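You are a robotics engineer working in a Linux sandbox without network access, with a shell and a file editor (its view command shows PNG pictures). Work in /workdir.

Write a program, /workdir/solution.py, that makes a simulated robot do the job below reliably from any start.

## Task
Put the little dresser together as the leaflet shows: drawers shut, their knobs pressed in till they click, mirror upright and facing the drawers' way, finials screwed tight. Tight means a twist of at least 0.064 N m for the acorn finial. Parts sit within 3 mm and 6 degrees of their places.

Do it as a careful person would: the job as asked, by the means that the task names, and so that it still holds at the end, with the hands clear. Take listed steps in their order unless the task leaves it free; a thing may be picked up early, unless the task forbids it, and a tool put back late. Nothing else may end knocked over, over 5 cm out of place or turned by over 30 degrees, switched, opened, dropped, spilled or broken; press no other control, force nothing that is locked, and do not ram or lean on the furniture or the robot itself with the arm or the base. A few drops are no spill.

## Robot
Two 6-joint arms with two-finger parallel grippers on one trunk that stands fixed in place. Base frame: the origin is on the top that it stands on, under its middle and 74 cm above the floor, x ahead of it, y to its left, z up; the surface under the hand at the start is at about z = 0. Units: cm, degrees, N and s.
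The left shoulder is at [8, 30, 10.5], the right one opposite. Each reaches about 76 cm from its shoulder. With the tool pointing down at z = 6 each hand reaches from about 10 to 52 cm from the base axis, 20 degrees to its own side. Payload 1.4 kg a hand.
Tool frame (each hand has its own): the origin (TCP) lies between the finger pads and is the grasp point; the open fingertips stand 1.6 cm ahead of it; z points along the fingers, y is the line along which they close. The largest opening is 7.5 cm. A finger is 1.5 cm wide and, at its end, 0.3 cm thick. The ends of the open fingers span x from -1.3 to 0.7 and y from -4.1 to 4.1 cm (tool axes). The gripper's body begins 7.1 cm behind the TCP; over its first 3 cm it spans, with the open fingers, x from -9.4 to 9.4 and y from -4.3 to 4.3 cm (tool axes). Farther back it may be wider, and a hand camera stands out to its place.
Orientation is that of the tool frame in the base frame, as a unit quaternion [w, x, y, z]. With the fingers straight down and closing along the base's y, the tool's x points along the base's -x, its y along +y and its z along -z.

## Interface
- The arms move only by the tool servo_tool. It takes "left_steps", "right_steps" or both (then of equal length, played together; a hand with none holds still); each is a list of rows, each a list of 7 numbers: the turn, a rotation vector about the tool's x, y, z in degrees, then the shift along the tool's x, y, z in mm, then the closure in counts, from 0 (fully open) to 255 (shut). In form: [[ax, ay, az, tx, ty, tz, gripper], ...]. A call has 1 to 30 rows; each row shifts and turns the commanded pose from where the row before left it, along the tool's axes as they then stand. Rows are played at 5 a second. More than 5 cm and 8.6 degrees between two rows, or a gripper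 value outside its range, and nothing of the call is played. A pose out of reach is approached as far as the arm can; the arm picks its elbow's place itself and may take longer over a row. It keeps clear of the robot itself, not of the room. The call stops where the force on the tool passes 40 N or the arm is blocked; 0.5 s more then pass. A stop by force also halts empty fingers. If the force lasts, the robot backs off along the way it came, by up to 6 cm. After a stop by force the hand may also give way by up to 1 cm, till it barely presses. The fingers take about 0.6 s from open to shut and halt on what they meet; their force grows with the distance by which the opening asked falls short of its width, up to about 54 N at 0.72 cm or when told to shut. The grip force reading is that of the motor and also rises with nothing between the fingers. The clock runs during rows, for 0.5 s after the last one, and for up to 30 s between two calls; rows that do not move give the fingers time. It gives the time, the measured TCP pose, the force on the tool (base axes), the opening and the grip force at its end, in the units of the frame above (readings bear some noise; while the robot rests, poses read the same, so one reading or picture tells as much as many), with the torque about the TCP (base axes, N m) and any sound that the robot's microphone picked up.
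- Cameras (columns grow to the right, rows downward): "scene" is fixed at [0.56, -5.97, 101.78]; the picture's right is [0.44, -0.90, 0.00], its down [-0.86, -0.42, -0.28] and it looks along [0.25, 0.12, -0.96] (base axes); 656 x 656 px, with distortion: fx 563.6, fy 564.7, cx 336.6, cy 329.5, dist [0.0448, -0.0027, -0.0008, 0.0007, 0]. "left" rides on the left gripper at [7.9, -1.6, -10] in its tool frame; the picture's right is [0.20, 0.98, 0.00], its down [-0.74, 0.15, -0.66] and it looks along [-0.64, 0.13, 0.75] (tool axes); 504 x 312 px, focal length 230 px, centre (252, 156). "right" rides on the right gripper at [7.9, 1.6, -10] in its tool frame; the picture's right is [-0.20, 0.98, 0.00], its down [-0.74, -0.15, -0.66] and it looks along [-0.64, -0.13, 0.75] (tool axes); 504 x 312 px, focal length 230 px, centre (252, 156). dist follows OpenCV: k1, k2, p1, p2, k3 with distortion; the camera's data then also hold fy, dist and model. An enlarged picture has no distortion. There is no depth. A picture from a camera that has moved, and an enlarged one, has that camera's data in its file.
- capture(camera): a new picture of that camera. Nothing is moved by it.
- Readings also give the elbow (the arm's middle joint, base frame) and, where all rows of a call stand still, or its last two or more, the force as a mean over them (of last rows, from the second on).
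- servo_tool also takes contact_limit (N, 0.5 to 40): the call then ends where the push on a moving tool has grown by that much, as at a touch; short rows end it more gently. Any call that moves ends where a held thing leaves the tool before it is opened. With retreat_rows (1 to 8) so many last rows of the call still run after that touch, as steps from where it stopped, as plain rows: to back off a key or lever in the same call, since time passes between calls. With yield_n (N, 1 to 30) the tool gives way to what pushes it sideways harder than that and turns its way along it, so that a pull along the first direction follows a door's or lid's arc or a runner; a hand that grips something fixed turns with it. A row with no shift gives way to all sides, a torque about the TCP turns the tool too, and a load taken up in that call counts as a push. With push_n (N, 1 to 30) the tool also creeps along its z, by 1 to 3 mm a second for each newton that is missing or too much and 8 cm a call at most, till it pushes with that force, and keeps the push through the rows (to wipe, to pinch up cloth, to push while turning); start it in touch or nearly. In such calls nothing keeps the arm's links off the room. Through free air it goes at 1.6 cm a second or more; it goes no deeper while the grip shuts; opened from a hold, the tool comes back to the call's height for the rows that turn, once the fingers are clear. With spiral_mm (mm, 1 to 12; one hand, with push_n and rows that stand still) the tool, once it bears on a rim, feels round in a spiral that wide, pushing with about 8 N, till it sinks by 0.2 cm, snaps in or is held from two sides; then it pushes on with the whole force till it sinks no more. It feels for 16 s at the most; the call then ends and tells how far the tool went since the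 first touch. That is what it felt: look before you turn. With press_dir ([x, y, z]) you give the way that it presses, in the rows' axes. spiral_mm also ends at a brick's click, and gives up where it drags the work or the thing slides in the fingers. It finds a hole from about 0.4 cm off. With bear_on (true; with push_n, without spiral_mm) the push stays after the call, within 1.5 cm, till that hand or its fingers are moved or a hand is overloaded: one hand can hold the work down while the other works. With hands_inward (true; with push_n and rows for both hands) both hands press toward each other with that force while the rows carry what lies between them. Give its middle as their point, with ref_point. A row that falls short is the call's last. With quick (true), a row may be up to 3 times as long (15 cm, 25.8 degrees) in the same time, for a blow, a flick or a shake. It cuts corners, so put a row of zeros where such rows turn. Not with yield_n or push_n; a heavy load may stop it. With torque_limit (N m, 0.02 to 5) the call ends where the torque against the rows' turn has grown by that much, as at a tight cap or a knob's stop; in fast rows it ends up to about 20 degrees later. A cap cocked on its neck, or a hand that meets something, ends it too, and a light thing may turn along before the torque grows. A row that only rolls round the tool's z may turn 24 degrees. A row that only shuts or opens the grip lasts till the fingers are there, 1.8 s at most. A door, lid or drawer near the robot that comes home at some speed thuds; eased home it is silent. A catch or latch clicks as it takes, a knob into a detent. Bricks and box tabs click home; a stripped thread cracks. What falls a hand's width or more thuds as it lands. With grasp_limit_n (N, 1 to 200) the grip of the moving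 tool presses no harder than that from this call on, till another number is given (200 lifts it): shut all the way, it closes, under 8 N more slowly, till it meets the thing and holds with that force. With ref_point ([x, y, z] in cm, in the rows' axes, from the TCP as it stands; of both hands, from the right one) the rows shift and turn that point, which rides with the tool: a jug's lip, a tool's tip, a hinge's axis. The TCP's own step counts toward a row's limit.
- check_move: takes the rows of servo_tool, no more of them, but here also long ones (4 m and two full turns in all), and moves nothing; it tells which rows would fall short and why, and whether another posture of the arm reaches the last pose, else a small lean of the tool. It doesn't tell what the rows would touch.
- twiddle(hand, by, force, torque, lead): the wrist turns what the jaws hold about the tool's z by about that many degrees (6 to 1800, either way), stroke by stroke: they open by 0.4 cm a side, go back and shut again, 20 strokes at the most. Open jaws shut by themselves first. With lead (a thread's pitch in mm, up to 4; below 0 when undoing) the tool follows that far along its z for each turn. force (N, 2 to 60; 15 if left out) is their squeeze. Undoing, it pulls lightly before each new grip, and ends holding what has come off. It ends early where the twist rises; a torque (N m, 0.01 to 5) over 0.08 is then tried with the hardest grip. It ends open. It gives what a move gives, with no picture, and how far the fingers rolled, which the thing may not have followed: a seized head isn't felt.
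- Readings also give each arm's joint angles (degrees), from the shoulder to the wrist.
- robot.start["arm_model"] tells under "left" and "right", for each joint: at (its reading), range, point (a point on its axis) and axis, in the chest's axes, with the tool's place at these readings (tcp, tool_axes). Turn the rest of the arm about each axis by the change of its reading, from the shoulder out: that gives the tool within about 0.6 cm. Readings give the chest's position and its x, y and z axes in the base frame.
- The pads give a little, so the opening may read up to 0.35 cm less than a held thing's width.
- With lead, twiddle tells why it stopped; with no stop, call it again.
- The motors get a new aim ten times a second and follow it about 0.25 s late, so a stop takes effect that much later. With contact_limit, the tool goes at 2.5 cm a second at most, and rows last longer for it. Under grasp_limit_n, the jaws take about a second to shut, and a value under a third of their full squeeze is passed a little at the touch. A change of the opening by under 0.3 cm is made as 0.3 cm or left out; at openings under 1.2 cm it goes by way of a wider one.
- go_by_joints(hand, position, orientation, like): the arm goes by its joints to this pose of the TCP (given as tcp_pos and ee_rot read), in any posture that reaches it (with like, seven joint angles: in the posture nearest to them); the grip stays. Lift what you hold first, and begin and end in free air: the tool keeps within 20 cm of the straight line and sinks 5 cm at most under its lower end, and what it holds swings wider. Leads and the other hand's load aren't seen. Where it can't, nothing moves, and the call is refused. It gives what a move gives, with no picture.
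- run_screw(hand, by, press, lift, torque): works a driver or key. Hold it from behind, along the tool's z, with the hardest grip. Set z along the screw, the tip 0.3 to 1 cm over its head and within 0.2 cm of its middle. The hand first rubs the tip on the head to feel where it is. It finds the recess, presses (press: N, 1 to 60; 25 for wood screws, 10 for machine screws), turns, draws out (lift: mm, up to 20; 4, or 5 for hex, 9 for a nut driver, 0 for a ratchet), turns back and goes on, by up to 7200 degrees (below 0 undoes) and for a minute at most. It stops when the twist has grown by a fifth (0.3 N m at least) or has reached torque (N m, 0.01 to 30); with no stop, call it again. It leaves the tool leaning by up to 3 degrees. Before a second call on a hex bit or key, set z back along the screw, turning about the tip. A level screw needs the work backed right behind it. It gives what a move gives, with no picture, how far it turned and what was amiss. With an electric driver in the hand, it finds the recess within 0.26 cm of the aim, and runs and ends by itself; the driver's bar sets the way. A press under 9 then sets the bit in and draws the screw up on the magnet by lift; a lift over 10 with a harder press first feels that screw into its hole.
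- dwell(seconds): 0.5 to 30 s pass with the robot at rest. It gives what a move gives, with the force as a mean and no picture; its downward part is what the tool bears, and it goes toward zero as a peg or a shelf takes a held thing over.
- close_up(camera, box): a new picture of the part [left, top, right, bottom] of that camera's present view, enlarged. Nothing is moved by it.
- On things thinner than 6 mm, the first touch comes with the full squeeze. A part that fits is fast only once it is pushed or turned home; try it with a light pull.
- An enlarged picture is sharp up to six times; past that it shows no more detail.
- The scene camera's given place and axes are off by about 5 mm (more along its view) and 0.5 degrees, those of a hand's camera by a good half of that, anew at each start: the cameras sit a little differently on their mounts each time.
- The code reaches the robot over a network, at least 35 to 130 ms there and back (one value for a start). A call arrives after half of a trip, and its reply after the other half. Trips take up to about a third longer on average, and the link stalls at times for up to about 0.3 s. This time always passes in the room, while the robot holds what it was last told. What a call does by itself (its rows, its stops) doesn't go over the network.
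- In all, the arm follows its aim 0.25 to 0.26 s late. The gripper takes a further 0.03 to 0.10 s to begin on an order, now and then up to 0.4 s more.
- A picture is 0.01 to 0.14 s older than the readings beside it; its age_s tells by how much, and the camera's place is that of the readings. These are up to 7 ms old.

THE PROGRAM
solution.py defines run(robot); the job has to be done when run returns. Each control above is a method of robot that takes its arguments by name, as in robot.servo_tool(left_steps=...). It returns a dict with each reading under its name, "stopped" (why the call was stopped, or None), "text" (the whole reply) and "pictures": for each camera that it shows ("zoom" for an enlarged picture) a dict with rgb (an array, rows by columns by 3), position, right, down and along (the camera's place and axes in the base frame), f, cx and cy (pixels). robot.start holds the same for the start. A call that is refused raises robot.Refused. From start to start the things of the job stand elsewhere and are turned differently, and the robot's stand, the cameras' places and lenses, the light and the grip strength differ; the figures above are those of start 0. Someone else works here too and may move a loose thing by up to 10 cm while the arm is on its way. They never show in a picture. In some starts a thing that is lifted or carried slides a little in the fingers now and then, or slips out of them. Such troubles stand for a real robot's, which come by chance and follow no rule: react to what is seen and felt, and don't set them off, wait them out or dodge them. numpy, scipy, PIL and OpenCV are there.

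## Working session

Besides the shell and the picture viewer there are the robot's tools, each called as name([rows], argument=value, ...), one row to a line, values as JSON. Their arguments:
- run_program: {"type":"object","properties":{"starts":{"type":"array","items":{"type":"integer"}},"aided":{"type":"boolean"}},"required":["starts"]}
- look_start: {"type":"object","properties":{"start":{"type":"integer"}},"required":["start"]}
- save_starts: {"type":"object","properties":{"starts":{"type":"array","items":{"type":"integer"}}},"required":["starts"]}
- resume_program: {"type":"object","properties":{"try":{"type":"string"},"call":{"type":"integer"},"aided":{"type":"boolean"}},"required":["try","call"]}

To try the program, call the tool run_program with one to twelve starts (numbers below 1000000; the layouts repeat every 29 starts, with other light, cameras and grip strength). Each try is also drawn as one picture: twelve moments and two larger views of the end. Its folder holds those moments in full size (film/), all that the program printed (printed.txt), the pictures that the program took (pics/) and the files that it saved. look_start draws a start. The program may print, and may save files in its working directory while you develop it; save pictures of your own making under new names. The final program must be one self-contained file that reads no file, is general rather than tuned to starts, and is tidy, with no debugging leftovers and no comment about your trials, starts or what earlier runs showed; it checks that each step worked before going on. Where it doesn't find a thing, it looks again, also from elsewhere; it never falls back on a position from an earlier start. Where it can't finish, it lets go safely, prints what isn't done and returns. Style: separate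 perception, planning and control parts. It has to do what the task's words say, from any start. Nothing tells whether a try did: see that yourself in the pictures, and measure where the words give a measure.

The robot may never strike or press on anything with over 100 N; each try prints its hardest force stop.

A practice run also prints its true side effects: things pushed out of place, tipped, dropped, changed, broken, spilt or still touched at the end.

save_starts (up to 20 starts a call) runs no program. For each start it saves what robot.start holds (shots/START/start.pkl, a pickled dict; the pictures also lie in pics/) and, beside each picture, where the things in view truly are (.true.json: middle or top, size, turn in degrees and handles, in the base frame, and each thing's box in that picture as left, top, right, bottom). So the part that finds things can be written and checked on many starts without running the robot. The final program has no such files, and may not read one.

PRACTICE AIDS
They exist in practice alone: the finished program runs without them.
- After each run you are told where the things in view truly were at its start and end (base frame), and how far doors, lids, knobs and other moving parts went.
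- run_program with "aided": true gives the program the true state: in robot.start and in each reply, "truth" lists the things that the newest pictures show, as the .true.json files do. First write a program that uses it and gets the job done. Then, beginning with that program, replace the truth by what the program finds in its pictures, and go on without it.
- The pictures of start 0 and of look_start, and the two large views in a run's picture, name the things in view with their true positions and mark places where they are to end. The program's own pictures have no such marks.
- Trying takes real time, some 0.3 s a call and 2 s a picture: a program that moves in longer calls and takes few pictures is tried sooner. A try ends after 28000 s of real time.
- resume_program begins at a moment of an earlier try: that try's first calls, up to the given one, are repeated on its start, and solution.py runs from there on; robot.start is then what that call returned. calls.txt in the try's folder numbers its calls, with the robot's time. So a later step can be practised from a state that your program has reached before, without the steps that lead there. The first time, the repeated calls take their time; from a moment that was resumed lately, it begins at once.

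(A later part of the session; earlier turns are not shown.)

```bash
cd /workdir; cat src/50_control.py
```

```text
# ======================================================================================================
# Control: moving soft arms exactly
# ======================================================================================================

STIFFNESS = np.radians([80.0, 80.0, 80.0, 10.0, 10.0, 10.0])


class Trouble(Exception):
    """A step did not work."""


class Blocked(Trouble):
    """The robot has cut a move short."""


class Guarded(Blocked):
    """The robot has cut a move short to keep clear of itself."""


class Offsets:
    """How far the true joint angles lie from their readings, in a state of posture, travel and push.

    A Gaussian process with shares for the joints' zeros, the arm's footing, bending, play and give under load."""

    ZEROS, BENDING, PLAY, GIVE = np.array([1.5, 1.5, 1.5, 1.5, 1.5, 2.0]), 0.33, 0.13, 0.07
    FOOTING = np.r_[0.65, 0.65, 0.5, np.radians([0.5, 0.5, 0.5])]

    def __init__(self, kinematics):
        self.kinematics, self.samples, self.rest = kinematics, [], np.zeros(6)

    def state(self, joints, travel, push):
        """Rows of joint values: the three given, then what each error of the footing amounts to."""
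        lever = pose(self.kinematics.points[0] - self.kinematics.forward(joints)[:3, 3])
        footing = np.linalg.lstsq(self.kinematics.jacobian(joints), twist_matrix(lever) * self.FOOTING, rcond=1e-3)[0]
        return np.vstack([joints, travel, push, footing.T])

    def _kernel(self, a, b):
        apart = a[:, None, :3] - b[None, :, :3]
        near = np.exp(-0.5 * np.sum((apart[:, :, 0] / (35, 30, 30, 35, 35, 70)) ** 2, 2))
        values = self.ZEROS ** 2 + self.BENDING ** 2 * near[..., None] + self.PLAY ** 2 * np.exp(-np.abs(apart[:, :, 1]) / 1.5)
        values += self.GIVE ** 2 * a[:, None, 2] * b[None, :, 2] * np.exp(-np.abs(apart[:, :, 2]) / 6)
        blocks = np.einsum('abi,ij->aibj', values, np.eye(6)) + np.einsum('aki,bkj->aibj', a[:, 3:], b[:, 3:])
        return blocks.reshape(6 * len(a), 6 * len(b))

    def predict(self, state):
        mean, prior = self.rest - self.GIVE * state[2], self._kernel(state[None], state[None])
        if not self.samples:
            return mean, prior
        cross = self._kernel(state[None], self.states)
        return mean + cross @ self.weights, prior - cross @ self.precision @ cross.T

    def at(self, tools):
        """The shares of the zeros and the footing, at true poses of the tool."""
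        if not self.samples:
            return np.zeros(np.shape(tools)[:-2] + (6,))
        weights, solve = self.weights.reshape(-1, 6), self.kinematics.solve
        error = self.FOOTING * np.einsum('bkj,bj->k', self.states[:, 3:], weights)
        undoing = turn_about(self.kinematics.points[0], error[3:], -np.degrees(norm(error[3:]))) @ pose(-error[:3])
        footing = np.nan_to_num(wrap(solve(tools) - solve(undoing @ tools)))
        return self.rest + self.ZEROS ** 2 * weights.sum(0) + np.clip(footing, -12, 12)

    def learn(self, state, before, after):
        """Keeps what a picture added, given the mean and covariance before and after it."""
        (mean, cov), (new_mean, new_cov) = before, after
        information = np.linalg.inv(new_cov) - np.linalg.inv(cov)
        pull = np.linalg.solve(new_cov, new_mean) - np.linalg.solve(cov, mean) + information @ (self.GIVE * state[2])
        fading = np.linalg.inv(np.eye(6) + information * 0.03 ** 2)
        information, pull = fading @ information, fading @ pull
        if self.samples and norm(self.samples[-1][0][:3] - state[:3]) < 0.3:
            _, earlier, earlier_pull = self.samples.pop()
            information, pull = information + earlier, pull + earlier_pull
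        self.samples.append((state, information, pull))
        if len(self.samples) > 30:
            postures = np.array([sample[0][0] for sample in self.samples])
            self.samples.pop(int(np.argmin([np.abs(postures[i + 1:] - postures[i]).max(1).min() for i in range(26)])))
        self.states, information = np.array([s[0] for s in self.samples]), block_diag(*[s[1] for s in self.samples])
        gain = np.linalg.inv(np.eye(len(information)) + information @ self._kernel(self.states, self.states))
        self.weights, self.precision = gain @ np.concatenate([s[2] for s in self.samples]), gain @ information
        self.rest = self.rest + new_mean - self.predict(state)[0]


class Leads:
    """How far a command has to run ahead of each joint: its sag, and its friction in the way that it moves."""

    def __init__(self):
        self.values = np.c_[np.zeros(6), (0.4, 0.75, 0.9, 1.0, 0.8, 0.85)]
        self.cov = np.tile(np.diag([0.5 ** 2, 0.2 ** 2]), (6, 1, 1))

    @property
    def friction(self):
        return self.values[:, 1]

    def lead(self, ways):
        return self.values[:, 0] + self.friction * ways

    def unsettle(self, degrees):
        self.cov[:, 0, 0] += degrees ** 2

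    def learn(self, joint, way, lead):
        row = np.array([1.0, way])
        gain = self.cov[joint] @ row / (row @ self.cov[joint] @ row + 0.15 ** 2)
        self.values[joint] += gain * np.clip(lead - row @ self.values[joint], -1.5, 1.5)
        self.cov[joint] -= np.outer(gain, row @ self.cov[joint]) - np.diag([0.05 ** 2, 0.02 ** 2])


class Link:
    """The robot's calls. Every reply brings both hands up to date."""

    def __init__(self, robot):
        self.robot, self.sounds = robot, []
        self.left, self.right = self.hands = [Hand(self, side, robot.start) for side in ('left', 'right')]

    def call(self, name, **arguments):
        try:
            reply = getattr(self.robot, name)(**arguments)
        except self.robot.Refused as refusal:
            raise Trouble(f'{name} was refused: {refusal}') from refusal
        for hand in self.hands:
            hand.read(reply)
        self.sounds += re.findall(r'\w+', str(reply.get('heard') or '').lower())
        return reply

    def heard(self, *words):
        return any(word in self.sounds for word in words)

    def picture(self, camera, box=None):
        if box is None:
            return self.call('capture', camera=camera)['pictures'][camera]
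        return self.call('close_up', camera=camera, box=[float(side) for side in box])['pictures']['zoom']

    def play(self, commands, **options):
        """Plays lists of commanded postures, one for each hand that moves."""
        aims = {hand: hand.aims(postures) for hand, postures in commands.items()}
        count = max(len(poses) for poses in aims.values())
        for start in range(0, count - 1, 30):
            chunks = {hand: (poses + poses[-1:] * count)[start:min(start + 31, count)] for hand, poses in aims.items()}
            reply = self.call('servo_tool', **{hand.side + '_steps': hand.rows(poses) for hand, poses in chunks.items()}, **options)
            short = re.search(r'row (\d+): ([^;]*); short by ([\d.]+) cm and ([\d.]+) deg', str(reply.get('text', '')))
            for hand, poses in chunks.items():
                hand.command = poses[-1]
                hand.locate()
                if reply.get('stopped'):
                    hand.aim_anew(hand.kinematics.forward(hand.joints))
                elif short and 'meet' in short[2]:
                    ends = poses[int(short[1]) - 1:int(short[1]) + 1]
                    missing = np.max(np.array(short.groups()[2:], float) / np.maximum(distance(*ends), 1e-3))
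                    hand.aim_anew(blend(*ends, 1 - min(missing, 1)))
                elif short:
                    hand.aim_anew(hand.command if np.abs(hand.push).max() < 5 else hand.kinematics.forward(hand.joints))
            if reply.get('stopped'):
                raise Blocked(f'a move was stopped: {reply["stopped"]}')
            if short and ('meet' in short[2] or float(short[3]) > 1):
                raise Guarded(f'a move was cut short: {short[2]}')


class Hand:
    """One arm. Postures and poses that it is given are true ones; it allows for its offsets, sag and friction."""

    def __init__(self, link, side, start):
        self.link, self.side = link, side
        self.kinematics = Kinematics(start['arm_model'][side], np.array(start['chest position']))
        self.offsets, self.leads, self.travel, self.closure = Offsets(self.kinematics), Leads(), np.zeros(6), 0
        self.joints = self.kinematics.from_readings(start[side + '_joint angles'])
        self.node, self.gap, self.load = Node(side + ' hand'), None, None
        self.command, self.bracing, self.bent = self.kinematics.forward(self.joints), None, np.zeros(6)
        self.read(start)
        self.camera = Node(side + ' camera', inverse(self.command) @ camera_pose(start['pictures'][side]), parent=self.node)
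        self.camera.doubt(0.2, 0.3)
        self.body = Body(self.kinematics, self.camera.local[1, 3])

    @property
    def other(self):
        return self.link.right if self is self.link.left else self.link.left

    @property
    def pose(self):
        return self.node.pose

    @property
    def posture(self):
        return self.joints + self.offset

    def read(self, reply):
        if self.side + '_joint angles' not in reply:
            return
        joints = self.kinematics.from_readings(reply[self.side + '_joint angles'])
        gap = float(reply[self.side + '_finger_gap'])
        if gap != self.gap:
            self.gap, self.node.shape = gap, finger_shape(gap)
        self.travel = self.travel + np.abs(joints - self.joints)
        self.joints = joints
        self.locate()

    @property
    def push(self):
        """By how much each joint's command leads beyond what friction explains."""
        lead = np.nan_to_num(self.kinematics.solve(self.command) - self.joints - self.leads.lead(0))
        return lead - np.clip(lead, -self.leads.friction, self.leads.friction)

    @property
    def state(self):
        return self.offsets.state(self.joints, self.travel, self.push)

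    def locate(self):
        self.offset, self.offset_cov = self.offsets.predict(self.state)
        self.node.local = self.kinematics.forward(self.posture)
        jacobian = self._tool_jacobian()
        self.node.cov = jacobian @ self.offset_cov @ jacobian.T

    def distrust(self):
        """Widens the doubt about its pose, until the next reading."""
        self.offset_cov, self.node.cov = 6 * self.offset_cov, 6 * self.node.cov

    def _tool_jacobian(self):
        axes = self.pose[:3, :3].T
        return block_diag(axes, axes) @ self.kinematics.jacobian(self.posture)

    def learn(self, cov):
        """Takes in the pose that a fit has given the hand's node."""
        back = np.linalg.inv(self._tool_jacobian())
        after = self.offset + back @ difference(self.kinematics.forward(self.posture), self.pose), back @ cov @ back.T
        self.offsets.learn(self.state, (self.offset, self.offset_cov), after)
        self.locate()

    def reach(self, tool):
        """The posture for a pose of the tool, or the nearest that the joints allow; likewise for a list of poses."""
        tools = np.reshape(tool, (-1, 4, 4))
        return self.kinematics.nearest(tools, self.offsets.at(tools)).reshape(np.shape(tool)[:-2] + (6,))

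    def slack(self, tools):
        """Degrees left to the nearest joint limit at some poses of the tool."""
        return self.kinematics.slack(self.kinematics.solve(tools) - self.offsets.at(tools))

    def spheres(self):
        """The arm with the gripper's body, and the fingers."""
        arm, gripper, fingers, _ = self.body.spheres(self.posture[None], self.gap)
        return np.vstack([arm[0], gripper[0]]), fingers[0]

    def as_read(self):
        """The arm with the gripper's body where the robot takes them to be, and where they are commanded."""
        postures = np.array([self.joints] + [self.kinematics.solve(self.command)] * bool(self.push.any()))
        return np.concatenate(self.body.spheres(postures, self.gap)[:2], 1).reshape(-1, 4)

    def bulk(self):
        """Spheres that fill all of it, with its load."""
        arm, fingers = self.spheres()
        load = moved_beads(self.load.pose[None], self.load.kind.beads)[0, ::3] if self.load else np.zeros((0, 4))
        return np.vstack([arm, fingers[::2], load])

    def aims(self, postures):
        """Commanded poses, from the present one through some postures, at most a row apart."""
        aims, limits = [self.command], self.kinematics.limits
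        for goal in self.kinematics.forward(np.clip(np.atleast_2d(postures), limits[:, 0] + 0.3, limits[:, 1] - 0.3)):
            cm, degrees = distance(aims[-1], goal)
            aims += [blend(aims[-1], goal, share) for share in np.linspace(0, 1, int(max(cm / 4.8, degrees / 8.4)) + 2)[1:]]
        return aims

    def rows(self, aims):
        steps = [difference(a, b) for a, b in zip(aims, aims[1:])]
        return [np.r_[np.degrees(step[3:]), 10 * step[:3]].tolist() + [self.closure] for step in steps]

    def aim_anew(self, command):
        """Gives the command as a whole pose, for the robot has changed it on the way."""
        self.command = command
        self.locate()
        self.leads.unsettle(1.0)
        orientation = np.roll(Rotation.from_matrix(command[:3, :3]).as_quat(), 1)
        with contextlib.suppress(Trouble):
            self.link.call('go_by_joints', hand=self.side, position=command[:3, 3].tolist(), orientation=orientation.tolist())

    def bending(self, force, point=None):
        """The lead of each joint that makes the tool press with a force (N, base axes) at a point."""
        arm = np.zeros(3) if point is None else point - self.pose[:3, 3]
        return np.degrees(self.kinematics.jacobian(self.posture).T @ np.r_[force, np.cross(arm, force)]) / 100 / STIFFNESS

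    def commands(self, postures):
        """Commands that make the joints pass through true postures, and the way that each joint moves."""
        shares = np.linspace(0, 1, len(postures))[:, None]
        moved = np.abs(np.diff(np.vstack([self.posture, postures]), axis=0)).sum(0)
        offsets = self.offsets.at(self.kinematics.forward(postures)) + self.offset - self.offsets.at(self.pose)
        final = self.offsets.predict(self.offsets.state(postures[-1] - offsets[-1], self.travel + moved, self.push))[0]
        aims = postures - offsets - shares * (final - offsets[-1])
        padded = np.vstack([self.joints, aims, aims[-1]])
        ways = np.clip((padded[2:] - padded[:-2]) / 0.02, -1, 1) * (moved > 0.1)
        ways[-1] = ways[max(len(ways) - 2, 0)]
        staying = np.clip(self.kinematics.solve(self.command), *(self.joints + self.leads.lead(way) for way in (-0.6, 0.6)))
        return np.where(moved > 0.1, aims + self.leads.lead(ways), staying), ways

    def follow(self, way, pace=1.0, free=True):
        """Goes along a list of postures. A move through free air also teaches the leads."""
        postures = paced(self.kinematics, np.vstack([self.posture, way]), pace)
        commands, ways = self.commands(postures)
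        start, wanted, self.bent = self.joints, postures[-1] - self.posture, np.zeros(6)
        self.link.play({self: np.vstack([commands, commands[-1]])})
        if free and np.abs(self.push).max() > 3.5:
            self.aim_anew(self.kinematics.forward(self.joints + self.leads.lead(0)))
            raise Blocked(f'something holds the {self.side} arm back')
        if free:
            self.leads.unsettle(min(0.4, 0.1 + 0.01 * norm(self.joints - start)))
            steady = np.all(ways[-4:] * ways[-1] > 0.5, 0) & (np.abs(wanted) > 0.1)
            for joint in np.flatnonzero(steady):
                self.leads.learn(joint, np.sign(ways[-1, joint]), commands[-1, joint] - self.joints[joint])

    def line(self, *tools):
        """Postures along straight lines through tool poses."""
        line = [self.pose]
        for tool in tools:
            cm, degrees = distance(line[-1], tool)
            line += [blend(line[-1], tool, share) for share in np.linspace(0, 1, int(max(cm, degrees / 4)) + 2)[1:]]
        way = self.reach(line[1:])
        if not np.isfinite(way).all() or distance(self.kinematics.forward(way[-1]), tools[-1])[0] > 1.5:
            raise Trouble('a pose is out of reach')
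        return way

    def glide(self, *tools, pace=0.25, free=True):
        self.follow(self.line(*tools), pace, free)

    def settle(self, tool, point=None, tolerance=0.08, tries=4):
        """Glides to a pose, and again while a point that rides with the tool (base frame, as it will lie) is off."""
        local = np.zeros(3) if point is None else apply(inverse(tool), point)
        for _ in range(tries):
            if norm(apply(self.pose, local) - apply(tool, local)) < tolerance and distance(self.pose, tool)[1] < 1.2:
                break
            self.glide(tool)

    def pressing(self, tool, force, point, sway=0.0, rows=8):
        """Commands that go to a pose while the push at a point grows to a force. Sway circles it sideways."""
        shares = np.linspace(0, 1, rows + 1)[1:]
        across = unit(np.cross(force, (0.8, 0.1, 0.6)))
        angles, radii = np.arange(rows) * np.radians(55), sway * np.minimum(np.minimum(3 * shares, 6 * (1 - shares)), 1)
        circle = radii[:, None] * (np.outer(np.cos(angles), across) + np.outer(np.sin(angles), np.cross(unit(force), across)))
        tools = [pose(aside) @ blend(self.pose, tool, min(2 * share, 1)) for aside, share in zip(circle, shares)]
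        before, self.bent = self.bent, self.bending(force, point)
        return self.commands(self.reach(tools))[0] + before + np.outer(shares, self.bent - before)

    def press(self, *arguments, **options):
        commands = self.pressing(*arguments, **options)
        self.link.play({self: np.vstack([commands, commands[-1]])})

    def easing(self):
        """Commands that take the push off every joint."""
        now, slack, self.bent = self.kinematics.solve(self.command), self.joints + self.leads.lead(0), np.zeros(6)
        return np.linspace(now, slack, int(np.abs(slack - now).max() / 2.5) + 3)[1:]

    def relax(self):
        self.link.play({self: self.easing()})

    def set_gap(self, gap, force=None):
        """Opens or shuts the fingers, pressing no harder than force."""
        self.closure = int(np.clip(round((1 - (gap + 0.04) / OPEN) * 255), 0, 255)) if gap > 0 else 255
        options = {} if force is None else {'grasp_limit_n': force}
        self.link.play({self: [self.kinematics.solve(self.command)] * 2}, **options)
```

```bash
cd /workdir; cat src/55_skills.py
```

```text
class Worker:
    """Moves that need both the eyes and the hands: going, looking, taking and putting in."""

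    def __init__(self, robot):
        self.link = Link(robot)
        self.bench = Bench(self.link)
        self.planner, self.seat, self.dropped = Planner(self.bench), None, []

    def travel(self, hand, goal, insist=True):
        """Goes round everything to a posture. If need be, the other arm makes way."""
        self.unbrace(hand)
        if insist and not hand.other.load:
            self.make_way(hand, [hand.kinematics.forward(goal)], 1.0)
        for margin, yielding in ((1.5, False), (1.5, True), (0.8, False)):
            if yielding and not (insist and not hand.other.load and self.rest(hand.other)):
                continue
            way = self.planner.room(hand).path(hand.posture, goal, margin)
            if way is not None:
                with contextlib.suppress(Guarded):
                    return hand.follow(way[1:], 0.8)
        raise Trouble(f'the {hand.side} arm found no free way')

    def rest(self, hand):
        """Draws an arm back over its own base. Tells whether it had to move."""
        self.unbrace(hand)
        if np.abs(hand.posture - REST).max() < 5:
            return False
        self.travel(hand, REST, insist=False)
        return True

    def open_up(self, hand, gap):
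        """Sets the gap of an empty hand, after taking it to where there is room for that."""
        self.unbrace(hand)
        back = self.planner.room(hand, gap).way_out(hand.posture, 1.6) if gap > hand.gap + 0.3 else None
        if back is not None and back.any():
            hand.glide(pose(back) @ hand.pose, pace=0.4)
        hand.set_gap(gap)

    def make_way(self, hand, tools, margin=4.0):
        """Sends the other arm to rest unless it is well clear of where a hand is to work."""
        joints = hand.kinematics.solve(np.array(tools))
        if bead_gaps(np.concatenate(hand.body.spheres(joints, hand.gap)[:3], 1), hand.other.bulk()).min() < margin:
            self.rest(hand.other)

    def watch(self, hand, points, **wishes):
        """Takes a hand's camera to where it sees some points. Tells whether there is such a place."""
        goal = self.planner.vantage(hand, points, **wishes)
        if goal is not None and np.abs(goal - hand.posture).max() > 0.2:
            self.travel(hand, goal, insist=False)
        return goal is not None

    def look(self, hands, subjects, points=None, wide=True, doubt=1.0, also=(), least=0.33):
        """Measures some parts in new pictures, and some more if they show. Tells whether all of the first were seen."""
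        views = [self.bench.view(hand) for hand in hands if wide]
        views += [view for view in (self.bench.close_view(hand, points) for hand in hands if points is not None) if view]
        parts = list(dict.fromkeys([*subjects, *also]))
        for part in parts:
            part.loosen(doubt)
        return bool(views) and set(subjects) <= set(self.bench.measure(views, parts, least))

    def free_hands(self, point):
        """The hands that hold nothing, the one nearer to a point first."""
        return sorted((hand for hand in self.link.hands if not hand.load), key=lambda hand: norm(hand.kinematics.points[0] - point))

    def inspect(self, part):
        """Looks at a part from close above, to be sure of it and of how it lies. Tells whether it is there."""
        bench, thought = self.bench, (part.parent, part.local, part.play)
        for hand, toward in itertools.product(self.free_hands(part.middle), (-EZ, EY - EZ)):
            if not self.watch(hand, part.surroundings(1.5), toward=2 * toward, blind=9.0):
                continue
            wide = bench.view(hand)
            part.loosen(3)
            if part in bench.measure([wide], [part], 0.5) or bench.find(part, [wide], part.middle, 5):
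                if not part.kind.turned or part not in bench.loose():
                    return True
                close = bench.close_view(hand, part.surroundings(0.8))
                if close and (bench.lodge(part) or bench.orient(part, [close]) > 0.6):
                    part.loosen(4 if part.play else 1)
                    if part in bench.measure([wide, close], [part], 0.5):
                        return True
            part.known, (part.parent, part.local, part.play) = True, thought
        part.known = False
        return False

    def search(self, part):
        """Looks for a part with every camera from afar, then in its holders, then over each stretch of the bench in turn."""
        bench, last, shunned, part.known = self.bench, part.middle, [], False
        for hand in self.link.hands:
            self.rest(hand)
        if self.spot(part, bench.all_views(), bench.board.middle, 48, shunned):
            return
        for frame, play in bench.holders(part):
            part.ride(bench.board, frame, play)
            if self.inspect(part):
                return
        stretches = apply(bench.board.pose, [(x, y, 0) for x in (0, 18, -18, 35, -35) for y in (-14, -1, 12)])
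        for middle in sorted(stretches, key=lambda point: norm(point - last)):
            hand = self.free_hands(middle)[0]
            if (self.watch(hand, middle + 7 * np.array([EX, -EX, EY, -EY]), toward=-2 * EZ)
                    and self.spot(part, [bench.view(hand)], middle, 18, shunned)):
                return
        raise Trouble(f'the {part.name} was not found')

    def spot(self, part, views, middle, radius, shunned):
        """Inspects what looks like a part in some views, near a point. False leads join the shunned places."""
        self.bench.measure(views)
        views = [view.frozen() for view in views]
        for _ in range(3):
            if not self.bench.find(part, views, middle, radius, shunned):
                break
            shunned.append(part.middle)
            if self.inspect(part):
                return True
        return False

    def locate(self, part):
        """Makes sure of where a part lies."""
        if not (part.known and self.inspect(part)):
            self.search(part)

    def review(self):
        """Looks whether the loose things are still where they were, and finds those that are not. Returns the ones that moved."""
        places = {part: part.middle for part in self.bench.missing(self.bench.loose())}
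        for part in places:
            self.locate(part)
        return [part for part, place in places.items() if norm(part.middle - place) > 1.5]

    def take(self, part, choice, force=30):
        """Closes a hand on a part, looking at it on the way in."""
        hand, grip = choice.hand, choice.grip
        part.place(choice.start)
        planned = part.pose
        for first in (True, False):
            self.make_way(hand, [planned @ grip.tool])
            self.open_up(hand, grip.width + self.planner.SPARE)
            back = self.planner.room(hand).retreat(hand.kinematics.solve(planned @ grip.tool), 3.5)
            self.travel(hand, hand.reach(pose(back) @ planned @ grip.tool))
            postures = np.array([hand.joints, hand.other.joints])
            for moved in self.review() if first else []:
                raise Trouble(f'the {moved.name} has been moved')
            if np.abs(postures - [hand.joints, hand.other.joints]).max() < 1:
                break
            part.place(planned)
        for first in (True, False):
            near = apply(part.pose, grip.point + 2.2 * np.array(list(itertools.product((-1, 1), repeat=3))))
            if not self.look([hand], [part], near if not first or part.kind.turned else None, first, 1.0 if first else 0.4, least=0.48):
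                self.locate(part)
                raise Trouble(f'the {part.name} is not where it was')
            if first:
                hand.glide(pose(unit(back) * max(norm(back) - 1.6, 1.9)) @ part.pose @ grip.tool)
        hand.settle(part.pose @ grip.tool, tolerance=0.15 if part.kind.turned else 0.2, tries=3 + 2 * part.kind.turned)
        for rise in (0.05, 0.1, 0.2, 0.3):
            shut = moved_beads(hand.pose[None], finger_beads(grip.width - PAD_GIVE))
            if box_gaps(shut, self.planner.obstacles([part]))[0] < 0.2:
                hand.glide(shift(z=rise) @ part.pose @ grip.tool)
        hand.set_gap(0, force)
        if not -0.55 < hand.gap - grip.width < 0.3:
            self.let_go(hand, grip.width)
            self.locate(part)
            raise Trouble(f'the fingers missed the {part.name}')
        held = inverse(hand.pose) @ part.pose
        axis, point = held[:3, :3] @ grip.axis, apply(held, grip.point)
        held = shift(y=-point[1]) @ turn_about(point, np.cross(axis, EY), angle_between(axis, EY)) @ held
        part.ride(hand.node, hand.pose @ held, ((0.2, 0.08, 0.2), (1.5, 3.0, 1.5)), inverse(held))
        hand.load = part

    def lift(self, hand):
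        """Raises what a hand has taken, a little at first in case the fingers have caught something fixed."""
        low = hand.pose
        hand.glide(shift(z=1.5) @ low, pace=0.2, free=False)
        if hand.pose[2, 3] < low[2, 3] + 0.5 and np.abs(hand.push).max() > 0.7:
            name = hand.load.name
            self.let_go(hand)
            raise Trouble(f'the {name} would not lift')
        hand.glide(shift(z=LIFT) @ low, pace=0.3)

    def let_go(self, hand, width=None, retreat=None):
        """Opens the fingers a little and draws them off whatever they held, through some poses if given."""
        part, hand.load = hand.load, None
        if part and part.parent is hand.node:
            part.lay(self.bench.resting(part))
        hand.relax()
        hand.set_gap(min((width or hand.gap + 0.2) + self.planner.SPARE, OPEN))
        hand.glide(*retreat or [pose(self.planner.room(hand).retreat(hand.posture, 2.0)) @ hand.pose], pace=0.4)

    def set_down(self, hand, end):
        part = hand.load
        self.make_way(hand, [end @ inverse(part.local)])
        self.travel(hand, hand.reach(shift(z=2.5) @ end @ inverse(part.local)))
        if not any(self.look([hand], [part], part.corners, doubt=doubt) for doubt in (1, 4)):
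            raise Trouble(f'the {part.name} is not in the hand as it should be')
        hand.settle(shift(z=0.5) @ end @ inverse(part.local), tolerance=0.12)
        hand.glide(shift(z=-0.05) @ end @ inverse(part.local), pace=0.08, free=False)
        part.lay(end)
        self.let_go(hand)

    def move(self, part, choice):
        """Takes a part and sets it down elsewhere."""
        self.take(part, choice)
        self.lift(choice.hand)
        self.set_down(choice.hand, choice.end)

    def nudge(self, part):
        """Pushes a finial out of a place where no grip fits."""
        plan, thought = part.kind is FINIAL and self.planner.sweep(part), part.middle
        if not plan:
            raise Trouble(f'the {part.name} cannot be brought into reach')
        hand, tools = plan
        self.make_way(hand, tools)
        self.unbrace(hand)
        hand.set_gap(0, 15)
        self.travel(hand, hand.reach(shift(z=2.5) @ tools[0]))
        if self.look([hand], [part], part.surroundings(1.5), least=0.48):
            start, end = shift(*(part.middle - thought)[:2]) @ tools
            hand.glide(shift(z=2.0) @ start, start)
            hand.glide(end, pace=0.06, free=False)
            part.lay(pose((end - start)[:3, 3] * 0.7) @ part.pose)
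            hand.glide(shift(z=3.0) @ blend(start, end, 0.85))

    def put_away(self, hand):
        """Sets a hand's load down on a free place. Tells whether there is one that suits the grip."""
        end = self.planner.drop_off(hand)
        if end is not None:
            self.set_down(hand, end)
        return end is not None

    def pick_up(self, part, ends, hands, liking, force):
        """Gets a part into a hand, with a grip that suits some poses. If need be, it is first set down elsewhere."""
        for hand in self.link.hands:
            choice = hand.load is part and hand in hands and self.planner.go_on(hand, ends, liking)
            if choice:
                return choice
            if hand.load and not self.put_away(hand):
                raise Trouble(f'there is no place for the {hand.load.name}')
        for _ in range(4):
            if not part.known or part.parent is None:
                self.locate(part)
            choice = self.planner.choose(part, ends, hands, liking)
            if choice:
                self.take(part, choice, force)
                self.lift(choice.hand)
                return choice
            choice = self.planner.station(part, ends, hands, liking, self.planner.work_zones([])[:1])
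            if choice:
                self.move(part, choice)
            else:
                self.nudge(part)
        raise Trouble(f'no grip suits the {part.name}')

    def fetch(self, seat, hands, hover, until, liking=None, force=30, aside=np.eye(4)):
        """Carries a part to its line, hover short of the seat, in a grip that lets it go in as far as until."""
        choice = self.pick_up(seat.part, [seat.pose(hover) @ aside, seat.pose(until)], hands, liking, force)
        hand, self.seat, seat.until = choice.hand, seat, until
        seat.local = seat.local @ inverse(seat.pose(until)) @ choice.end
        if seat.cornered:
            self.planner.pick_corner(hand, seat)
        self.make_way(hand, [seat.tool(short) for short in (hover, until)])
        goal = seat.pose(hover) @ aside @ inverse(seat.part.local)
        if distance(hand.pose, goal)[0] < 3.5 and distance(hand.pose, goal)[1] < 15:
            hand.glide(goal)
        else:
            self.travel(hand, hand.reach(goal))
        return hand

    @staticmethod
    def swept(hand, tools, gap):
        """Spheres that fill an arm at some poses of its tool: as they lie, and as the robot reads them."""
        joints = hand.reach(tools)
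        return [np.concatenate(hand.body.spheres(postures, gap)[:parts], 1).reshape(-1, 4)
                for postures, parts in ((joints, 3), (joints - hand.offsets.at(tools), 2))]

    def watch_entry(self, hand, seat, **wishes):
        """Brings the other hand's camera to where it sees a held part enter."""
        ahead = self.swept(hand, [seat.tool(seat.depth + 0.6, 1, 1), seat.tool(0)], hand.gap + 1.5)
        self.watch(hand.other, seat.landmarks(), spheres=ahead, **wishes)

    def brace(self, hand, seat, spheres, force, **wishes):
        """Holds the chest down with a hand's shut fingers, clear of some spheres. Tells whether there is room to."""
        self.unbrace(hand)
        if hand.gap > 0.2:
            hand.set_gap(0, 15)
        goal = self.planner.brace(hand, seat, spheres, **wishes)
        if goal is None:
            return False
        local = inverse(self.bench.chest.pose) @ hand.kinematics.forward(goal)
        self.travel(hand, hand.reach(shift(z=2.0) @ self.bench.chest.pose @ local), insist=False)
        if not self.look([hand], [self.bench.chest]) and self.bench.missing([self.bench.chest]):
            raise Trouble('the chest is not where it was')
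        hand.bracing = self.bench.chest.pose @ local
        hand.glide(hand.bracing, pace=0.12, free=False)
        hand.press(hand.bracing, -force * EZ, apply(hand.bracing, FINGERTIP))
        return True

    @staticmethod
    def unbrace(hand):
        if hand.bracing is not None:
            hand.bracing = None
            hand.relax()
            hand.glide(shift(z=2.0) @ hand.pose, pace=0.3)

    def check(self, seat, first=False, hands=None, least=0.33):
        """Measures a part against its seat, with both hands' cameras unless told otherwise."""
        subjects = [seat.part] + (self.bench.posts if seat.part is self.bench.mirror else [seat.base])
        carriers = [node for node in seat.base.chain() if node is not self.bench.board]
        if seat.base in self.bench.posts:
            carriers += self.bench.posts + [self.bench.mirror]
        if not any(self.look(hands or self.link.hands, subjects, seat.landmarks(1.2), wide, doubt, carriers, least)
                   for wide, doubt in ((first, 1.0 if first else 0.5), (True, 3.0))):
            raise Trouble(f'the {seat.part.name} or its seat is not where it was')

    def size_up(self, hand, seat):
        """Measures a held part before it goes in, and sets it down again if the fingers would be in its way."""
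        self.check(seat, first=True)
        if box_gaps(moved_beads(seat.tool(seat.until)[None], finger_beads(hand.gap)), self.planner.obstacles())[0] < 0.1:
            self.unbrace(hand.other)
            self.put_away(hand)
            raise Trouble(f'the {seat.part.name} sits badly in the hand')

    def line_up(self, hand, seat, *stage, tolerance=0.1):
        """Brings a held part to a stage of its way, in free air."""
        for _ in range(3):
            hand.settle(seat.tool(*stage), apply(seat.pose(*stage), seat.tip), tolerance, 3)
            self.check(seat)
            aim = seat.pose(*stage)
            miss = apply(aim, seat.tip) - apply(seat.part.pose, seat.tip)
            if norm(np.cross(miss, seat.way_in)) < 1.3 * tolerance and norm(miss) < 0.25 and seat.part.angle_to(aim) < 2:
                break

    def enter(self, hand, seat, force):
        """Lets a held part find its opening, with a light push that sways more and more."""
        self.size_up(hand, seat)
        for _ in range(8):
            self.line_up(hand, seat, seat.depth + 0.35, 1, 1)
            hand.glide(seat.tool(seat.depth - 0.15, 1, 1), pace=0.06, free=False)
            for sway in (0.1, 0.25, 0.45):
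                if seat.short() > seat.depth - 0.28:
                    hand.press(seat.tool(min(seat.short(), seat.depth) - 0.2), force * seat.way_in, seat.entry, sway, 14)
            if seat.depth - seat.catch - 0.1 < seat.short() < seat.depth - 0.2:
                hand.press(seat.tool(seat.depth - seat.catch - 0.3), force * seat.way_in, seat.entry, 0.1, 12)
            if self.caught(hand, seat):
                return
        raise Trouble(f'the {seat.part.name} would not go in')

    def hook_in(self, hand, seat, force, forces=()):
        """Lands a held part on its leading corner, draws that against the walls, sinks it and sets the part straight.

        With further forces, it is pushed home as well."""
        self.size_up(hand, seat)
        for share in (0.4, 0.3, 0.5) * 3:
            self.line_up(hand, seat, seat.depth + 0.6, 1, 1, tolerance=0.12)
            tip, down = apply(seat.pose(seat.depth), seat.tip), force * seat.way_in
            drawing = -share * force * seat.pose()[:3, :3] @ seat.inward
            hand.glide(seat.tool(seat.depth - 0.3, 1, 1), pace=0.06, free=False)
            hand.press(seat.tool(seat.depth - 0.35, 1, 1), 0.4 * down, tip, rows=5)
            hand.press(seat.tool(seat.depth - 0.4, -0.4, 1), 0.4 * down + drawing, tip, rows=10)
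            for stage, sway in (((seat.depth - 0.6, -0.4, 1), 0.2), ((seat.depth - 0.7, -0.4, 0), 0.1)):
                if norm(seat.aside()) < 0.8:
                    hand.press(seat.tool(*stage), down + 0.7 * drawing, tip, sway, 14)
            if self.caught(hand, seat):
                if not forces or self.push_home(hand, seat, forces):
                    return
                self.draw_back(hand, seat)
        raise Trouble(f'the {seat.part.name} would not go in')

    def caught(self, hand, seat):
        """Tells whether a held part has found its opening. If not, it is drawn back."""
        self.check(seat)
        if seat.caught:
            return True
        self.draw_back(hand, seat)
        return False

    @staticmethod
    def draw_back(hand, seat):
        hand.relax()
        hand.glide(pose((seat.short(seat.tip) - seat.depth - 0.5) * seat.way_in) @ hand.pose, pace=0.12, free=False)

    def push_home(self, hand, seat, forces):
        """Pushes a held part on, harder and harder. Tells whether it is then seen in its place."""
        for force in forces:
            hand.press(seat.tool(-0.05), force * seat.way_in, seat.entry, 0.15, 12)
            self.check(seat)
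            if seat.short() < (0.1 if force < 10 else 0.2) or seat.short() > seat.depth - 0.2:
                break
        return seat.short() < 0.3 and seat.part.angle_to(seat.pose()) < 3.5

    def leave(self, hand, seat, retreat=None):
        """Lets go of a part in its seat."""
        seat.part.ride(seat.base, seat.pose(max(seat.short(), 0)), seat.play, pose(seat.mouth))
        self.let_go(hand, retreat=retreat)

    def stroke(self, hand, finial, swing, squeeze):
        """Grips a finial, swings round it, opens and comes back. Returns the torque at the end of the swing, or None if it missed."""
        tools, gap, torque = pose(apply(finial.pose, finial.kind.head)) @ np.array(swing), hand.gap, None
        hand.settle(tools[0], tolerance=0.22, tries=2)
        try:
            hand.set_gap(0, squeeze)
            if hand.gap > 2.0:
                hand.glide(*tools[1:], pace=1.1, free=False)
                torque = np.mean([self.link.call('dwell', seconds=0.5)[hand.side + '_moment'][2] for _ in range(1 + 2 * (squeeze > 10))])
        finally:
            hand.set_gap(round(gap, 1))
        if torque is not None:
            hand.glide(*tools[::-1], pace=1.3)
        return torque

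    def ease_off(self):
        """Takes all strain off the hands, and draws them and their loads back from the dresser."""
        for hand in sorted(self.link.hands, key=lambda hand: hand.bracing is not None):
            part, seat = hand.load, self.seat
            hand.relax()
            self.unbrace(hand)
            if part is self.bench.chest:
                self.let_go(hand)
            elif part and hand.gap < 0.3:
                part.lay(self.bench.resting(part))
                hand.load, part.known = None, False
                self.dropped.append(part)
            elif part and seat and seat.part is part and -1 < seat.short() < seat.depth + 0.3 and norm(seat.aside()) < 1.5:
                self.draw_back(hand, seat)

    def recover(self, afresh):
        """Sees how things stand after trouble. Afresh, what the hands hold is set down to be taken anew."""
        self.ease_off()
        while self.dropped:
            self.search(self.dropped.pop())
        self.review()
        for hand in self.link.hands:
            if afresh and hand.load:
                self.put_away(hand)
```

```bash
cd /workdir; cat src/60_job.py
```

```text
# ======================================================================================================
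# The job
# ======================================================================================================

TIGHT = 0.1  # N m: the twist to be felt on a finial, with a margin over the 0.064 asked for
SETBACKS = (Trouble, ArithmeticError, LookupError, TypeError, ValueError, StopIteration)


class Job(Worker):
    """The leaflet's steps. After trouble each is begun again, and goes on from what has been reached."""

    def __init__(self, robot):
        super().__init__(robot)
        self.shutting, self.clicked = {}, []

    def survey(self):
        bench = self.bench
        if not bench.board.known:
            views = bench.find_board()
            if bench.find(bench.chest, views, bench.board.middle, 14):
                for finial in bench.finials:
                    bench.find(finial, views, apply(bench.board.pose, (25, -5, 0)), 24)
        if not bench.chest.known:
            self.search(bench.chest)
        for finial in sorted(bench.finials, key=lambda part: not part.known):
            with contextlib.suppress(Trouble):
                self.locate(finial)

    def set_chest(self):
        """Slides the chest to where both arms can work on it, with its front toward the robot."""
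        chest = self.bench.chest
        if not chest.known:
            self.search(chest)
        for _ in range(6):
            route = self.planner.chest_route()
            self.clear(self.planner.work_zones(route))
            if not route:
                return
            choice = self.planner.drag(route)
            if choice is None:
                raise Trouble('the chest cannot be reached')
            hand = choice.hand
            self.take(chest, choice, 45)
            self.make_way(hand, [frame @ choice.grip.tool for frame in choice.end[::4]])
            hand.glide(*[frame @ inverse(chest.local) for frame in choice.end], pace=0.5, free=False)
            self.let_go(hand)
            if not self.look([hand], [chest], doubt=2, least=0.48):
                self.locate(chest)

    def clear(self, zones):
        """Moves the parts that lie about out of some zones, where a hand can get at them."""
        for part in self.bench.loose()[1:]:
            if part.parent is None and box_gaps(moved_beads(part.pose[None], part.kind.beads), zones)[0] < 0.3:
                self.locate(part)
                choice = self.planner.station(part, zones=zones)
                if choice:
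                    self.move(part, choice)

    def drawer_seat(self, index):
        return Seat(self.bench.drawers[index], self.bench.chest, shift((5.3, -5.3)[index], -5.635, 4.02), EY, (0, 9.63, 0), 9.63,
                    0.8, ((0.06, 0.4, 0.08), (0.5, 0.3, 0.6)), (1.5, 0, 0), (0, 0, 0.1))

    def put_drawer(self, index):
        seat, hand = self.drawer_seat(index), self.link.left
        if seat.part.parent is seat.base:
            return self.shut_again(seat)
        self.fetch(seat, [hand], seat.depth + 1.8, 3.0)
        grip = inverse(seat.part.local)
        lifting = [shift(z=rise) @ turn_about((0, -0.25, 2.1), EX, lean) @ grip for rise, lean in ((1.5, 5), (3.0, 15), (4.2, 25))]
        shutting = self.shutting[seat.part] = shift(0, -1.25, 1.0) @ turn(EX, 25) @ pose(axes=grip[:3, :3]) @ pose(-FINGERTIP)
        ahead = [seat.pose(3.0) @ tool for tool in [grip] + lifting] + [seat.pose() @ shutting]
        self.hold_chest(hand.other, seat, self.swept(hand, ahead, 3.0), 14)
        self.enter(hand, seat, 1.5)
        for short in (6.0, 3.0):
            hand.glide(seat.tool(short), pace=0.15, free=False)
            if seat.short() > short + 0.5:
                hand.press(seat.tool(short), 1.5 * seat.way_in, seat.entry, 0.3, 14)
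                hand.relax()
        self.check(seat)
        if seat.short() > 5:
            raise Trouble('the drawer jams')
        seat.local = shift(z=-0.15) @ seat.local
        self.leave(hand, seat, [seat.part.pose @ tool for tool in lifting])
        self.check(seat, first=True)
        return self.shut_drawer(hand, seat, shutting)

    def hold_chest(self, *arguments, **wishes):
        if not self.brace(*arguments, **wishes):
            raise Trouble('there is no room to hold the chest down')

    def shut_drawer(self, hand, seat, shutting):
        """Pushes a drawer in with the shut fingers, which have a given pose in its frame."""
        before = seat.pose(seat.short() + 0.9) @ shutting
        hand.glide(shift(z=max(hand.pose[2, 3] - before[2, 3], 2.2)) @ before)
        hand.set_gap(0, 15)
        hand.glide(before)
        hand.glide(seat.pose() @ shutting, pace=0.12, free=False)
        for force in (3, 7, 12):
            hand.press(seat.pose() @ shutting, force * seat.way_in, apply(seat.pose() @ shutting, FINGERTIP))
            seat.part.place(seat.pose(np.clip((seat.pose() @ shutting - hand.pose)[:3, 3] @ seat.way_in, 0, 3)))
            hand.relax()
            self.check(seat, first=True)
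            if seat.short() < 0.15:
                break
        hand.glide(seat.pose(1.5) @ shutting, shift(z=2.5) @ seat.pose(1.5) @ shutting)
        self.unbrace(hand.other)
        if seat.short() > 0.25:
            raise Trouble('the drawer would not shut')

    def shut_again(self, seat):
        """Looks at a drawer in the chest, and shuts it, beside its knob, if it stands open."""
        hand, seat.local = self.link.left, shift(z=-0.15) @ seat.local
        self.rest(hand.other)
        self.watch(hand, apply(seat.part.pose, list(itertools.product((-5, 5), (-3, 0), (-2, 2)))), toward=seat.way_in - EZ)
        if not any(self.look([hand], [seat.part, seat.base], doubt=doubt) for doubt in (1, 4)):
            raise Trouble('the drawer is not where it was')
        if seat.short() > 0.2:
            shutting = shift(x=-2.8) @ self.shutting[seat.part]
            self.travel(hand, hand.reach(shift(z=4) @ seat.pose(seat.short() + 0.9) @ shutting))
            self.hold_chest(hand.other, seat, self.swept(hand, [seat.pose() @ shutting], 3.0), 14)
            self.shut_drawer(hand, seat, shutting)

    def check_drawers(self):
        for index in (0, 1):
            self.shut_again(self.drawer_seat(index))

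    def knob_seat(self, index):
        return Seat(self.bench.knobs[index], self.bench.drawers[index], shift(0, -0.99, 0.1) @ turn(EX, -90), EZ, (0, 0, 0.88), 0.88,
                    0.3, ((0.02, 0.02, 0.2), (1.0, 1.0, 0)))

    def put_knob(self, index):
        """Sets a knob into its hole and presses it home. One that is in the hole already is gripped anew there."""
        seat, hand = self.knob_seat(index), self.link.left

        def liking(tool):
            along = tool[:3, 2] @ seat.way_in
            return 2 * along if along > 0.6 else -99

        if seat.part in self.clicked:
            return
        entered = seat.part.parent is seat.base
        if entered:
            choice = self.planner.choose(seat.part, [], [hand], liking)
            if choice is None:
                raise Trouble('the knob cannot be reached')
            self.take(seat.part, choice, 54)
            seat.local = seat.local @ turn(EZ, yaw_of(inverse(seat.pose()) @ seat.part.pose))
        else:
            self.fetch(seat, [hand], seat.depth + 1.6, 0, liking, 54)
        try:
            self.hold_chest(hand.other, seat, self.swept(hand, [seat.tool(0)], 3.5), 22)
            self.link.sounds.clear()
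            if not entered:
                self.enter(hand, seat, 2.0)
            self.click_in(hand, seat)
        finally:
            if hand.load and seat.caught:
                self.leave(hand, seat)
        self.check(seat)
        self.unbrace(hand.other)

    def click_in(self, hand, seat):
        """Presses a knob harder and harder till it is heard. The other hand bears down and pushes back."""
        other = hand.other
        with contextlib.suppress(Blocked):
            for force in (5, 8, 11, 14, 16, 18, 21):
                holding = -max(22, 10 + force) * EZ - 0.7 * max(force - 7, 0) * seat.way_in
                self.link.play({hand: hand.pressing(seat.tool(0), force * seat.way_in, seat.entry, 0.05, 10),
                                other: other.pressing(other.bracing, holding, apply(other.bracing, FINGERTIP))})
                if self.link.heard('snap', 'click'):
                    break
                self.check(seat)
        self.link.play({hand: hand.easing(), other: other.easing()})
        if not self.link.heard('snap', 'click'):
            raise Trouble('the knob did not click')
        self.clicked.append(seat.part)
        self.check(seat)

    def rail_seat(self):
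        return Seat(self.bench.rail, self.bench.chest, shift(0, 2.07, 6.6), -EZ, (0, 0, 0), 0.8, 0.4,
                    ((0.05, 0.05, 0.1), (3.0, 0.5, 0.4)), (11, 3.2, 0), (0.35, 0.3, 0), (6.0, 0.4, 0))

    def post_seat(self, index):
        return Seat(self.bench.posts[index], self.bench.chest, flat((-8.8, 8.8)[index], 2.07, 6.64, 180 * index), -EZ, (0, 0, 0), 1.95, 0.5,
                    ((0.03, 0.03, 0.15), (1.0, 1.0, 1.5)), (7, 7, 0), (0.35, 0.35, 0), (0.6, 0.6, 0))

    def put_tenon(self, seat):
        """Sets the rail or a post into the chest's top, while the other hand holds the chest down and watches."""
        if seat.part.parent is seat.base:
            return
        hand = self.fetch(seat, self.link.hands, seat.depth + 2.0, 0, force=54)
        ahead = self.swept(hand, [seat.tool(seat.depth + 0.6, 1, 1), seat.tool(0)], hand.gap + 1.5)
        across = seat.entry - hand.camera.pose[:3, 3]
        braced = self.brace(hand.other, seat, ahead, 16, blind=5.0, across=across)
        if not braced:
            self.watch_entry(hand, seat, across=across)
        self.hook_in(hand, seat, 5.0 if braced else 2.2, (5, 10, 15, 20, 27))
        self.leave(hand, seat)
        self.check(seat)
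        self.unbrace(hand.other)

    def mirror_seat(self):
        return Seat(self.bench.mirror, self.bench.chest, shift(0, 2.11, 10.84), -EZ, (0, -0.04, 7.52), 2.73, 0.6,
                    ((0.1, 0.08, 0.05), (9.0, 0.3, 0.4)), (0, 2.5, 0), (0.1, 0, 0), (7.9, 0, 0))

    def put_mirror(self):
        seat, axes = self.mirror_seat(), self.bench.chest.pose[:3, :3]
        if seat.part.parent is seat.base:
            return
        hover = seat.depth + 0.8
        hand = self.fetch(seat, self.link.hands, hover, 0, force=45, aside=shift(y=-3.0))
        self.watch_entry(hand, seat, across=axes[:, 0], toward=axes[:, 1])
        self.check(seat, first=True)
        self.pass_between(hand, seat, hover)
        self.hook_in(hand, seat, 1.5)
        self.line_up(hand, seat, 1.7)
        hand.glide(seat.tool(0), pace=0.08, free=False)
        if not self.push_home(hand, seat, (1.5, 3, 6)):
            raise Trouble('the mirror would not go into its cradles')
        self.leave(hand, seat)
        seat.part.pivot = pose(MIRROR_PINS)
        self.check(seat, first=True)

    def pass_between(self, hand, seat, hover):
        """Brings the mirror in between the cradles from the front."""
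        for _ in range(5):
            for _ in range(2):
                hand.settle(seat.pose(hover) @ shift(y=-1.7) @ inverse(seat.part.local), tries=3)
                self.check(seat)
            hand.glide(seat.tool(hover), pace=0.12, free=False)
            self.check(seat)
            if norm(seat.aside()) < 0.5 and seat.part.angle_to(seat.pose()) < 3:
                return
        raise Trouble('the mirror would not pass between the posts')

    def finial_seat(self, index):
        """The seat on a post for the finial that is on it, or else for one that is held or lies nearest."""
        post = self.bench.posts[index]
        finial = min((part for part in self.bench.finials if part.parent is not self.bench.posts[1 - index]),
                     key=lambda part: (part.parent is None, not part.known, norm(part.middle - post.middle)))
        return Seat(finial, post, shift(z=14.45), -EZ, (0, 0, 0), 1.05, 0.22, ((0.03, 0.03, 0.2), (1.5, 1.5, 0)))

    def put_finial(self, index):
        seat = self.finial_seat(index)
        if seat.part.parent is not seat.base:
            hand = self.fetch(seat, self.link.hands, seat.depth + 1.8, 0.6, force=20)
            self.watch_entry(hand, seat, across=seat.entry - hand.camera.pose[:3, 3])
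            self.enter(hand, seat, 1.5)
            hand.press(seat.tool(seat.short() - 0.2), 4 * seat.way_in, seat.entry, 0.1, 10)
            self.leave(hand, seat)
        self.screw_down(self.link.hands[index], seat)

    def screw_down(self, hand, seat):
        """Turns a finial down its stud. Once it is tight, the fingers slip on it at a twist that their squeeze sets."""
        bench, finial, gap = self.bench, seat.part, 3.6
        swing = self.planner.swing(hand, finial, gap)
        if len(swing) < 8:
            raise Trouble('there is no room to turn the finial')
        tools = pose(apply(finial.pose, finial.kind.head)) @ np.array(swing)
        self.make_way(hand, tools[::3])
        self.open_up(hand, gap)
        self.travel(hand, hand.reach(shift(z=3.0) @ tools[0] @ shift(z=-1.0)))
        self.hold_chest(hand.other, seat, self.swept(hand, tools[::3], gap), 16, blind=0.0)
        heights, idle, tight, squeeze = [], [], 0, 18
        for _ in range(1100 // len(swing)):
            if not any(self.look([hand], [finial], seat.landmarks(2.0), wide, doubt, [bench.chest, bench.mirror] + bench.posts)
                       for wide, doubt in ((not heights, 0.6), (True, 2.0))):
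                raise Trouble('the finial is not on its stud')
            heights.append(seat.short())
            running = len(idle) < 3 or 0.14 < heights[-1] < heights[-4] - 0.03
            torque = self.stroke(hand, finial, swing, 8 if running else squeeze)
            if torque is not None and running:
                idle.append(torque)
            elif torque is not None:
                tight = tight + 1 if torque - np.median(idle[-6:]) > TIGHT else 0
                squeeze = min(squeeze + (heights[-1] < 0.2), 40)
            if tight == 2:
                break
        hand.glide(shift(z=3.0) @ hand.pose @ shift(z=-1.0), pace=0.4)
        self.unbrace(hand.other)
        if tight < 2 or heights[-1] > 0.25:
            raise Trouble('the finial would not screw down')

    def mirror_lean(self):
        return np.degrees(difference(self.bench.chest.pose, self.bench.mirror.pose)[3])

    def set_upright(self):
        """Stands the hung mirror upright, and looks from the side whether it stays so."""
        seat, lean = self.mirror_seat(), 9.0
        mirror, ahead = seat.part, seat.base.pose[:3, 1]
        choice = self.planner.choose(mirror, [seat.pose()], self.link.hands)
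        if choice is None:
            raise Trouble('the mirror cannot be reached')
        hand = choice.hand
        for count in range(7):
            self.watch(hand.other, mirror.surroundings(0), across=ahead,
                       spheres=self.swept(hand, [shift(z=rise) @ seat.pose() @ choice.grip.tool for rise in (0, 4)], 4.6))
            for _ in range(2):
                self.check(seat, first=True, hands=[hand.other], least=0.42)
            if abs(self.mirror_lean()) < 2.2 + 0.4 * count:
                return
            lean = float(np.clip(lean - 0.7 * self.mirror_lean() * (count > 0), 0, 15))
            choice.start = mirror.pose
            self.take(mirror, choice, 20)
            self.rehang(hand, seat, lean)
            self.link.call('dwell', seconds=12)
        raise Trouble('the mirror will not stay upright')

    def rehang(self, hand, seat, lean):
        """Sets the mirror's pins down against the rear cheeks of the cradles, which keep it from rolling backward."""
        aim = seat.pose() @ shift(y=0.55) @ turn_about(MIRROR_PINS, EX, lean) @ inverse(seat.part.local)
        try:
            hand.relax()
            hand.glide(shift(z=0.3) @ hand.pose, shift(z=0.3) @ aim, pace=0.08, free=False)
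            hand.glide(shift(z=-0.15) @ aim, pace=0.05, free=False)
        finally:
            hand.load = None
            seat.part.ride(seat.base, seat.pose(), seat.play, pose(MIRROR_PINS))
            hand.relax()
            for gap in (1.7, 2.3, 3.2, 4.2):
                hand.set_gap(gap)
        hand.glide(pose(self.planner.room(hand).retreat(hand.posture, 2.5)) @ hand.pose, pace=0.3)

    def clear_hands(self):
        for hand in self.link.hands:
            self.rest(hand)

    def steps(self):
        def both(name, action):
            return [(f'{name} {index + 1}', functools.partial(action, index)) for index in (0, 1)]

        return [('survey', self.survey), ('chest', self.set_chest), *both('drawer', self.put_drawer), *both('knob', self.put_knob),
                ('rail', lambda: self.put_tenon(self.rail_seat())), *both('post', lambda index: self.put_tenon(self.post_seat(index))),
                ('mirror', self.put_mirror), *both('finial', self.put_finial), ('drawers shut', self.check_drawers),
                ('mirror upright', self.set_upright), ('hands clear', self.clear_hands)]

    def attempt(self, name, step):
        """Does a step. After trouble it sees how things stand, and tries again."""
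        for count in range(5):
            try:
                if count:
                    self.recover(afresh=count > 1)
                    self.regain_chest()
                return step()
            except SETBACKS as trouble:
                print(f'{name}: {trouble}')
        raise Trouble(f'{name} failed')

    def regain_chest(self):
        """Sets the chest back if it has been moved, as long as it can be taken by its sockets."""
        bench = self.bench
        if bench.board.known and not any(post.parent is bench.chest for post in bench.posts) and len(self.planner.chest_route()) > 6:
            if all(not hand.load or self.put_away(hand) for hand in self.link.hands):
                self.set_chest()

    def give_up(self):
        """Sets down what the hands hold, and takes them clear."""
        for action in (self.ease_off, *(functools.partial(self.unload, hand) for hand in self.link.hands), self.clear_hands):
            with contextlib.suppress(*SETBACKS):
                action()

    def unload(self, hand):
        if hand.load and not self.put_away(hand):
            part = hand.load
            spot = next(places[0] for places in itertools.islice(self.planner.places(part), 1, None) if places)
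            level = apply(spot, part.shape.middle) - part.middle
            self.set_down(hand, shift(*level[:2], BOARD_TOP - part.corners[:, 2].min()) @ part.pose)


def run(robot):
    job = Job(robot)
    steps = job.steps()
    for index, (name, step) in enumerate(steps):
        try:
            job.attempt(name, step)
        except Trouble:
            job.give_up()
            print('Not done:', ', '.join(name for name, _ in steps[index:]))
            return
    print('The dresser is assembled.')
```

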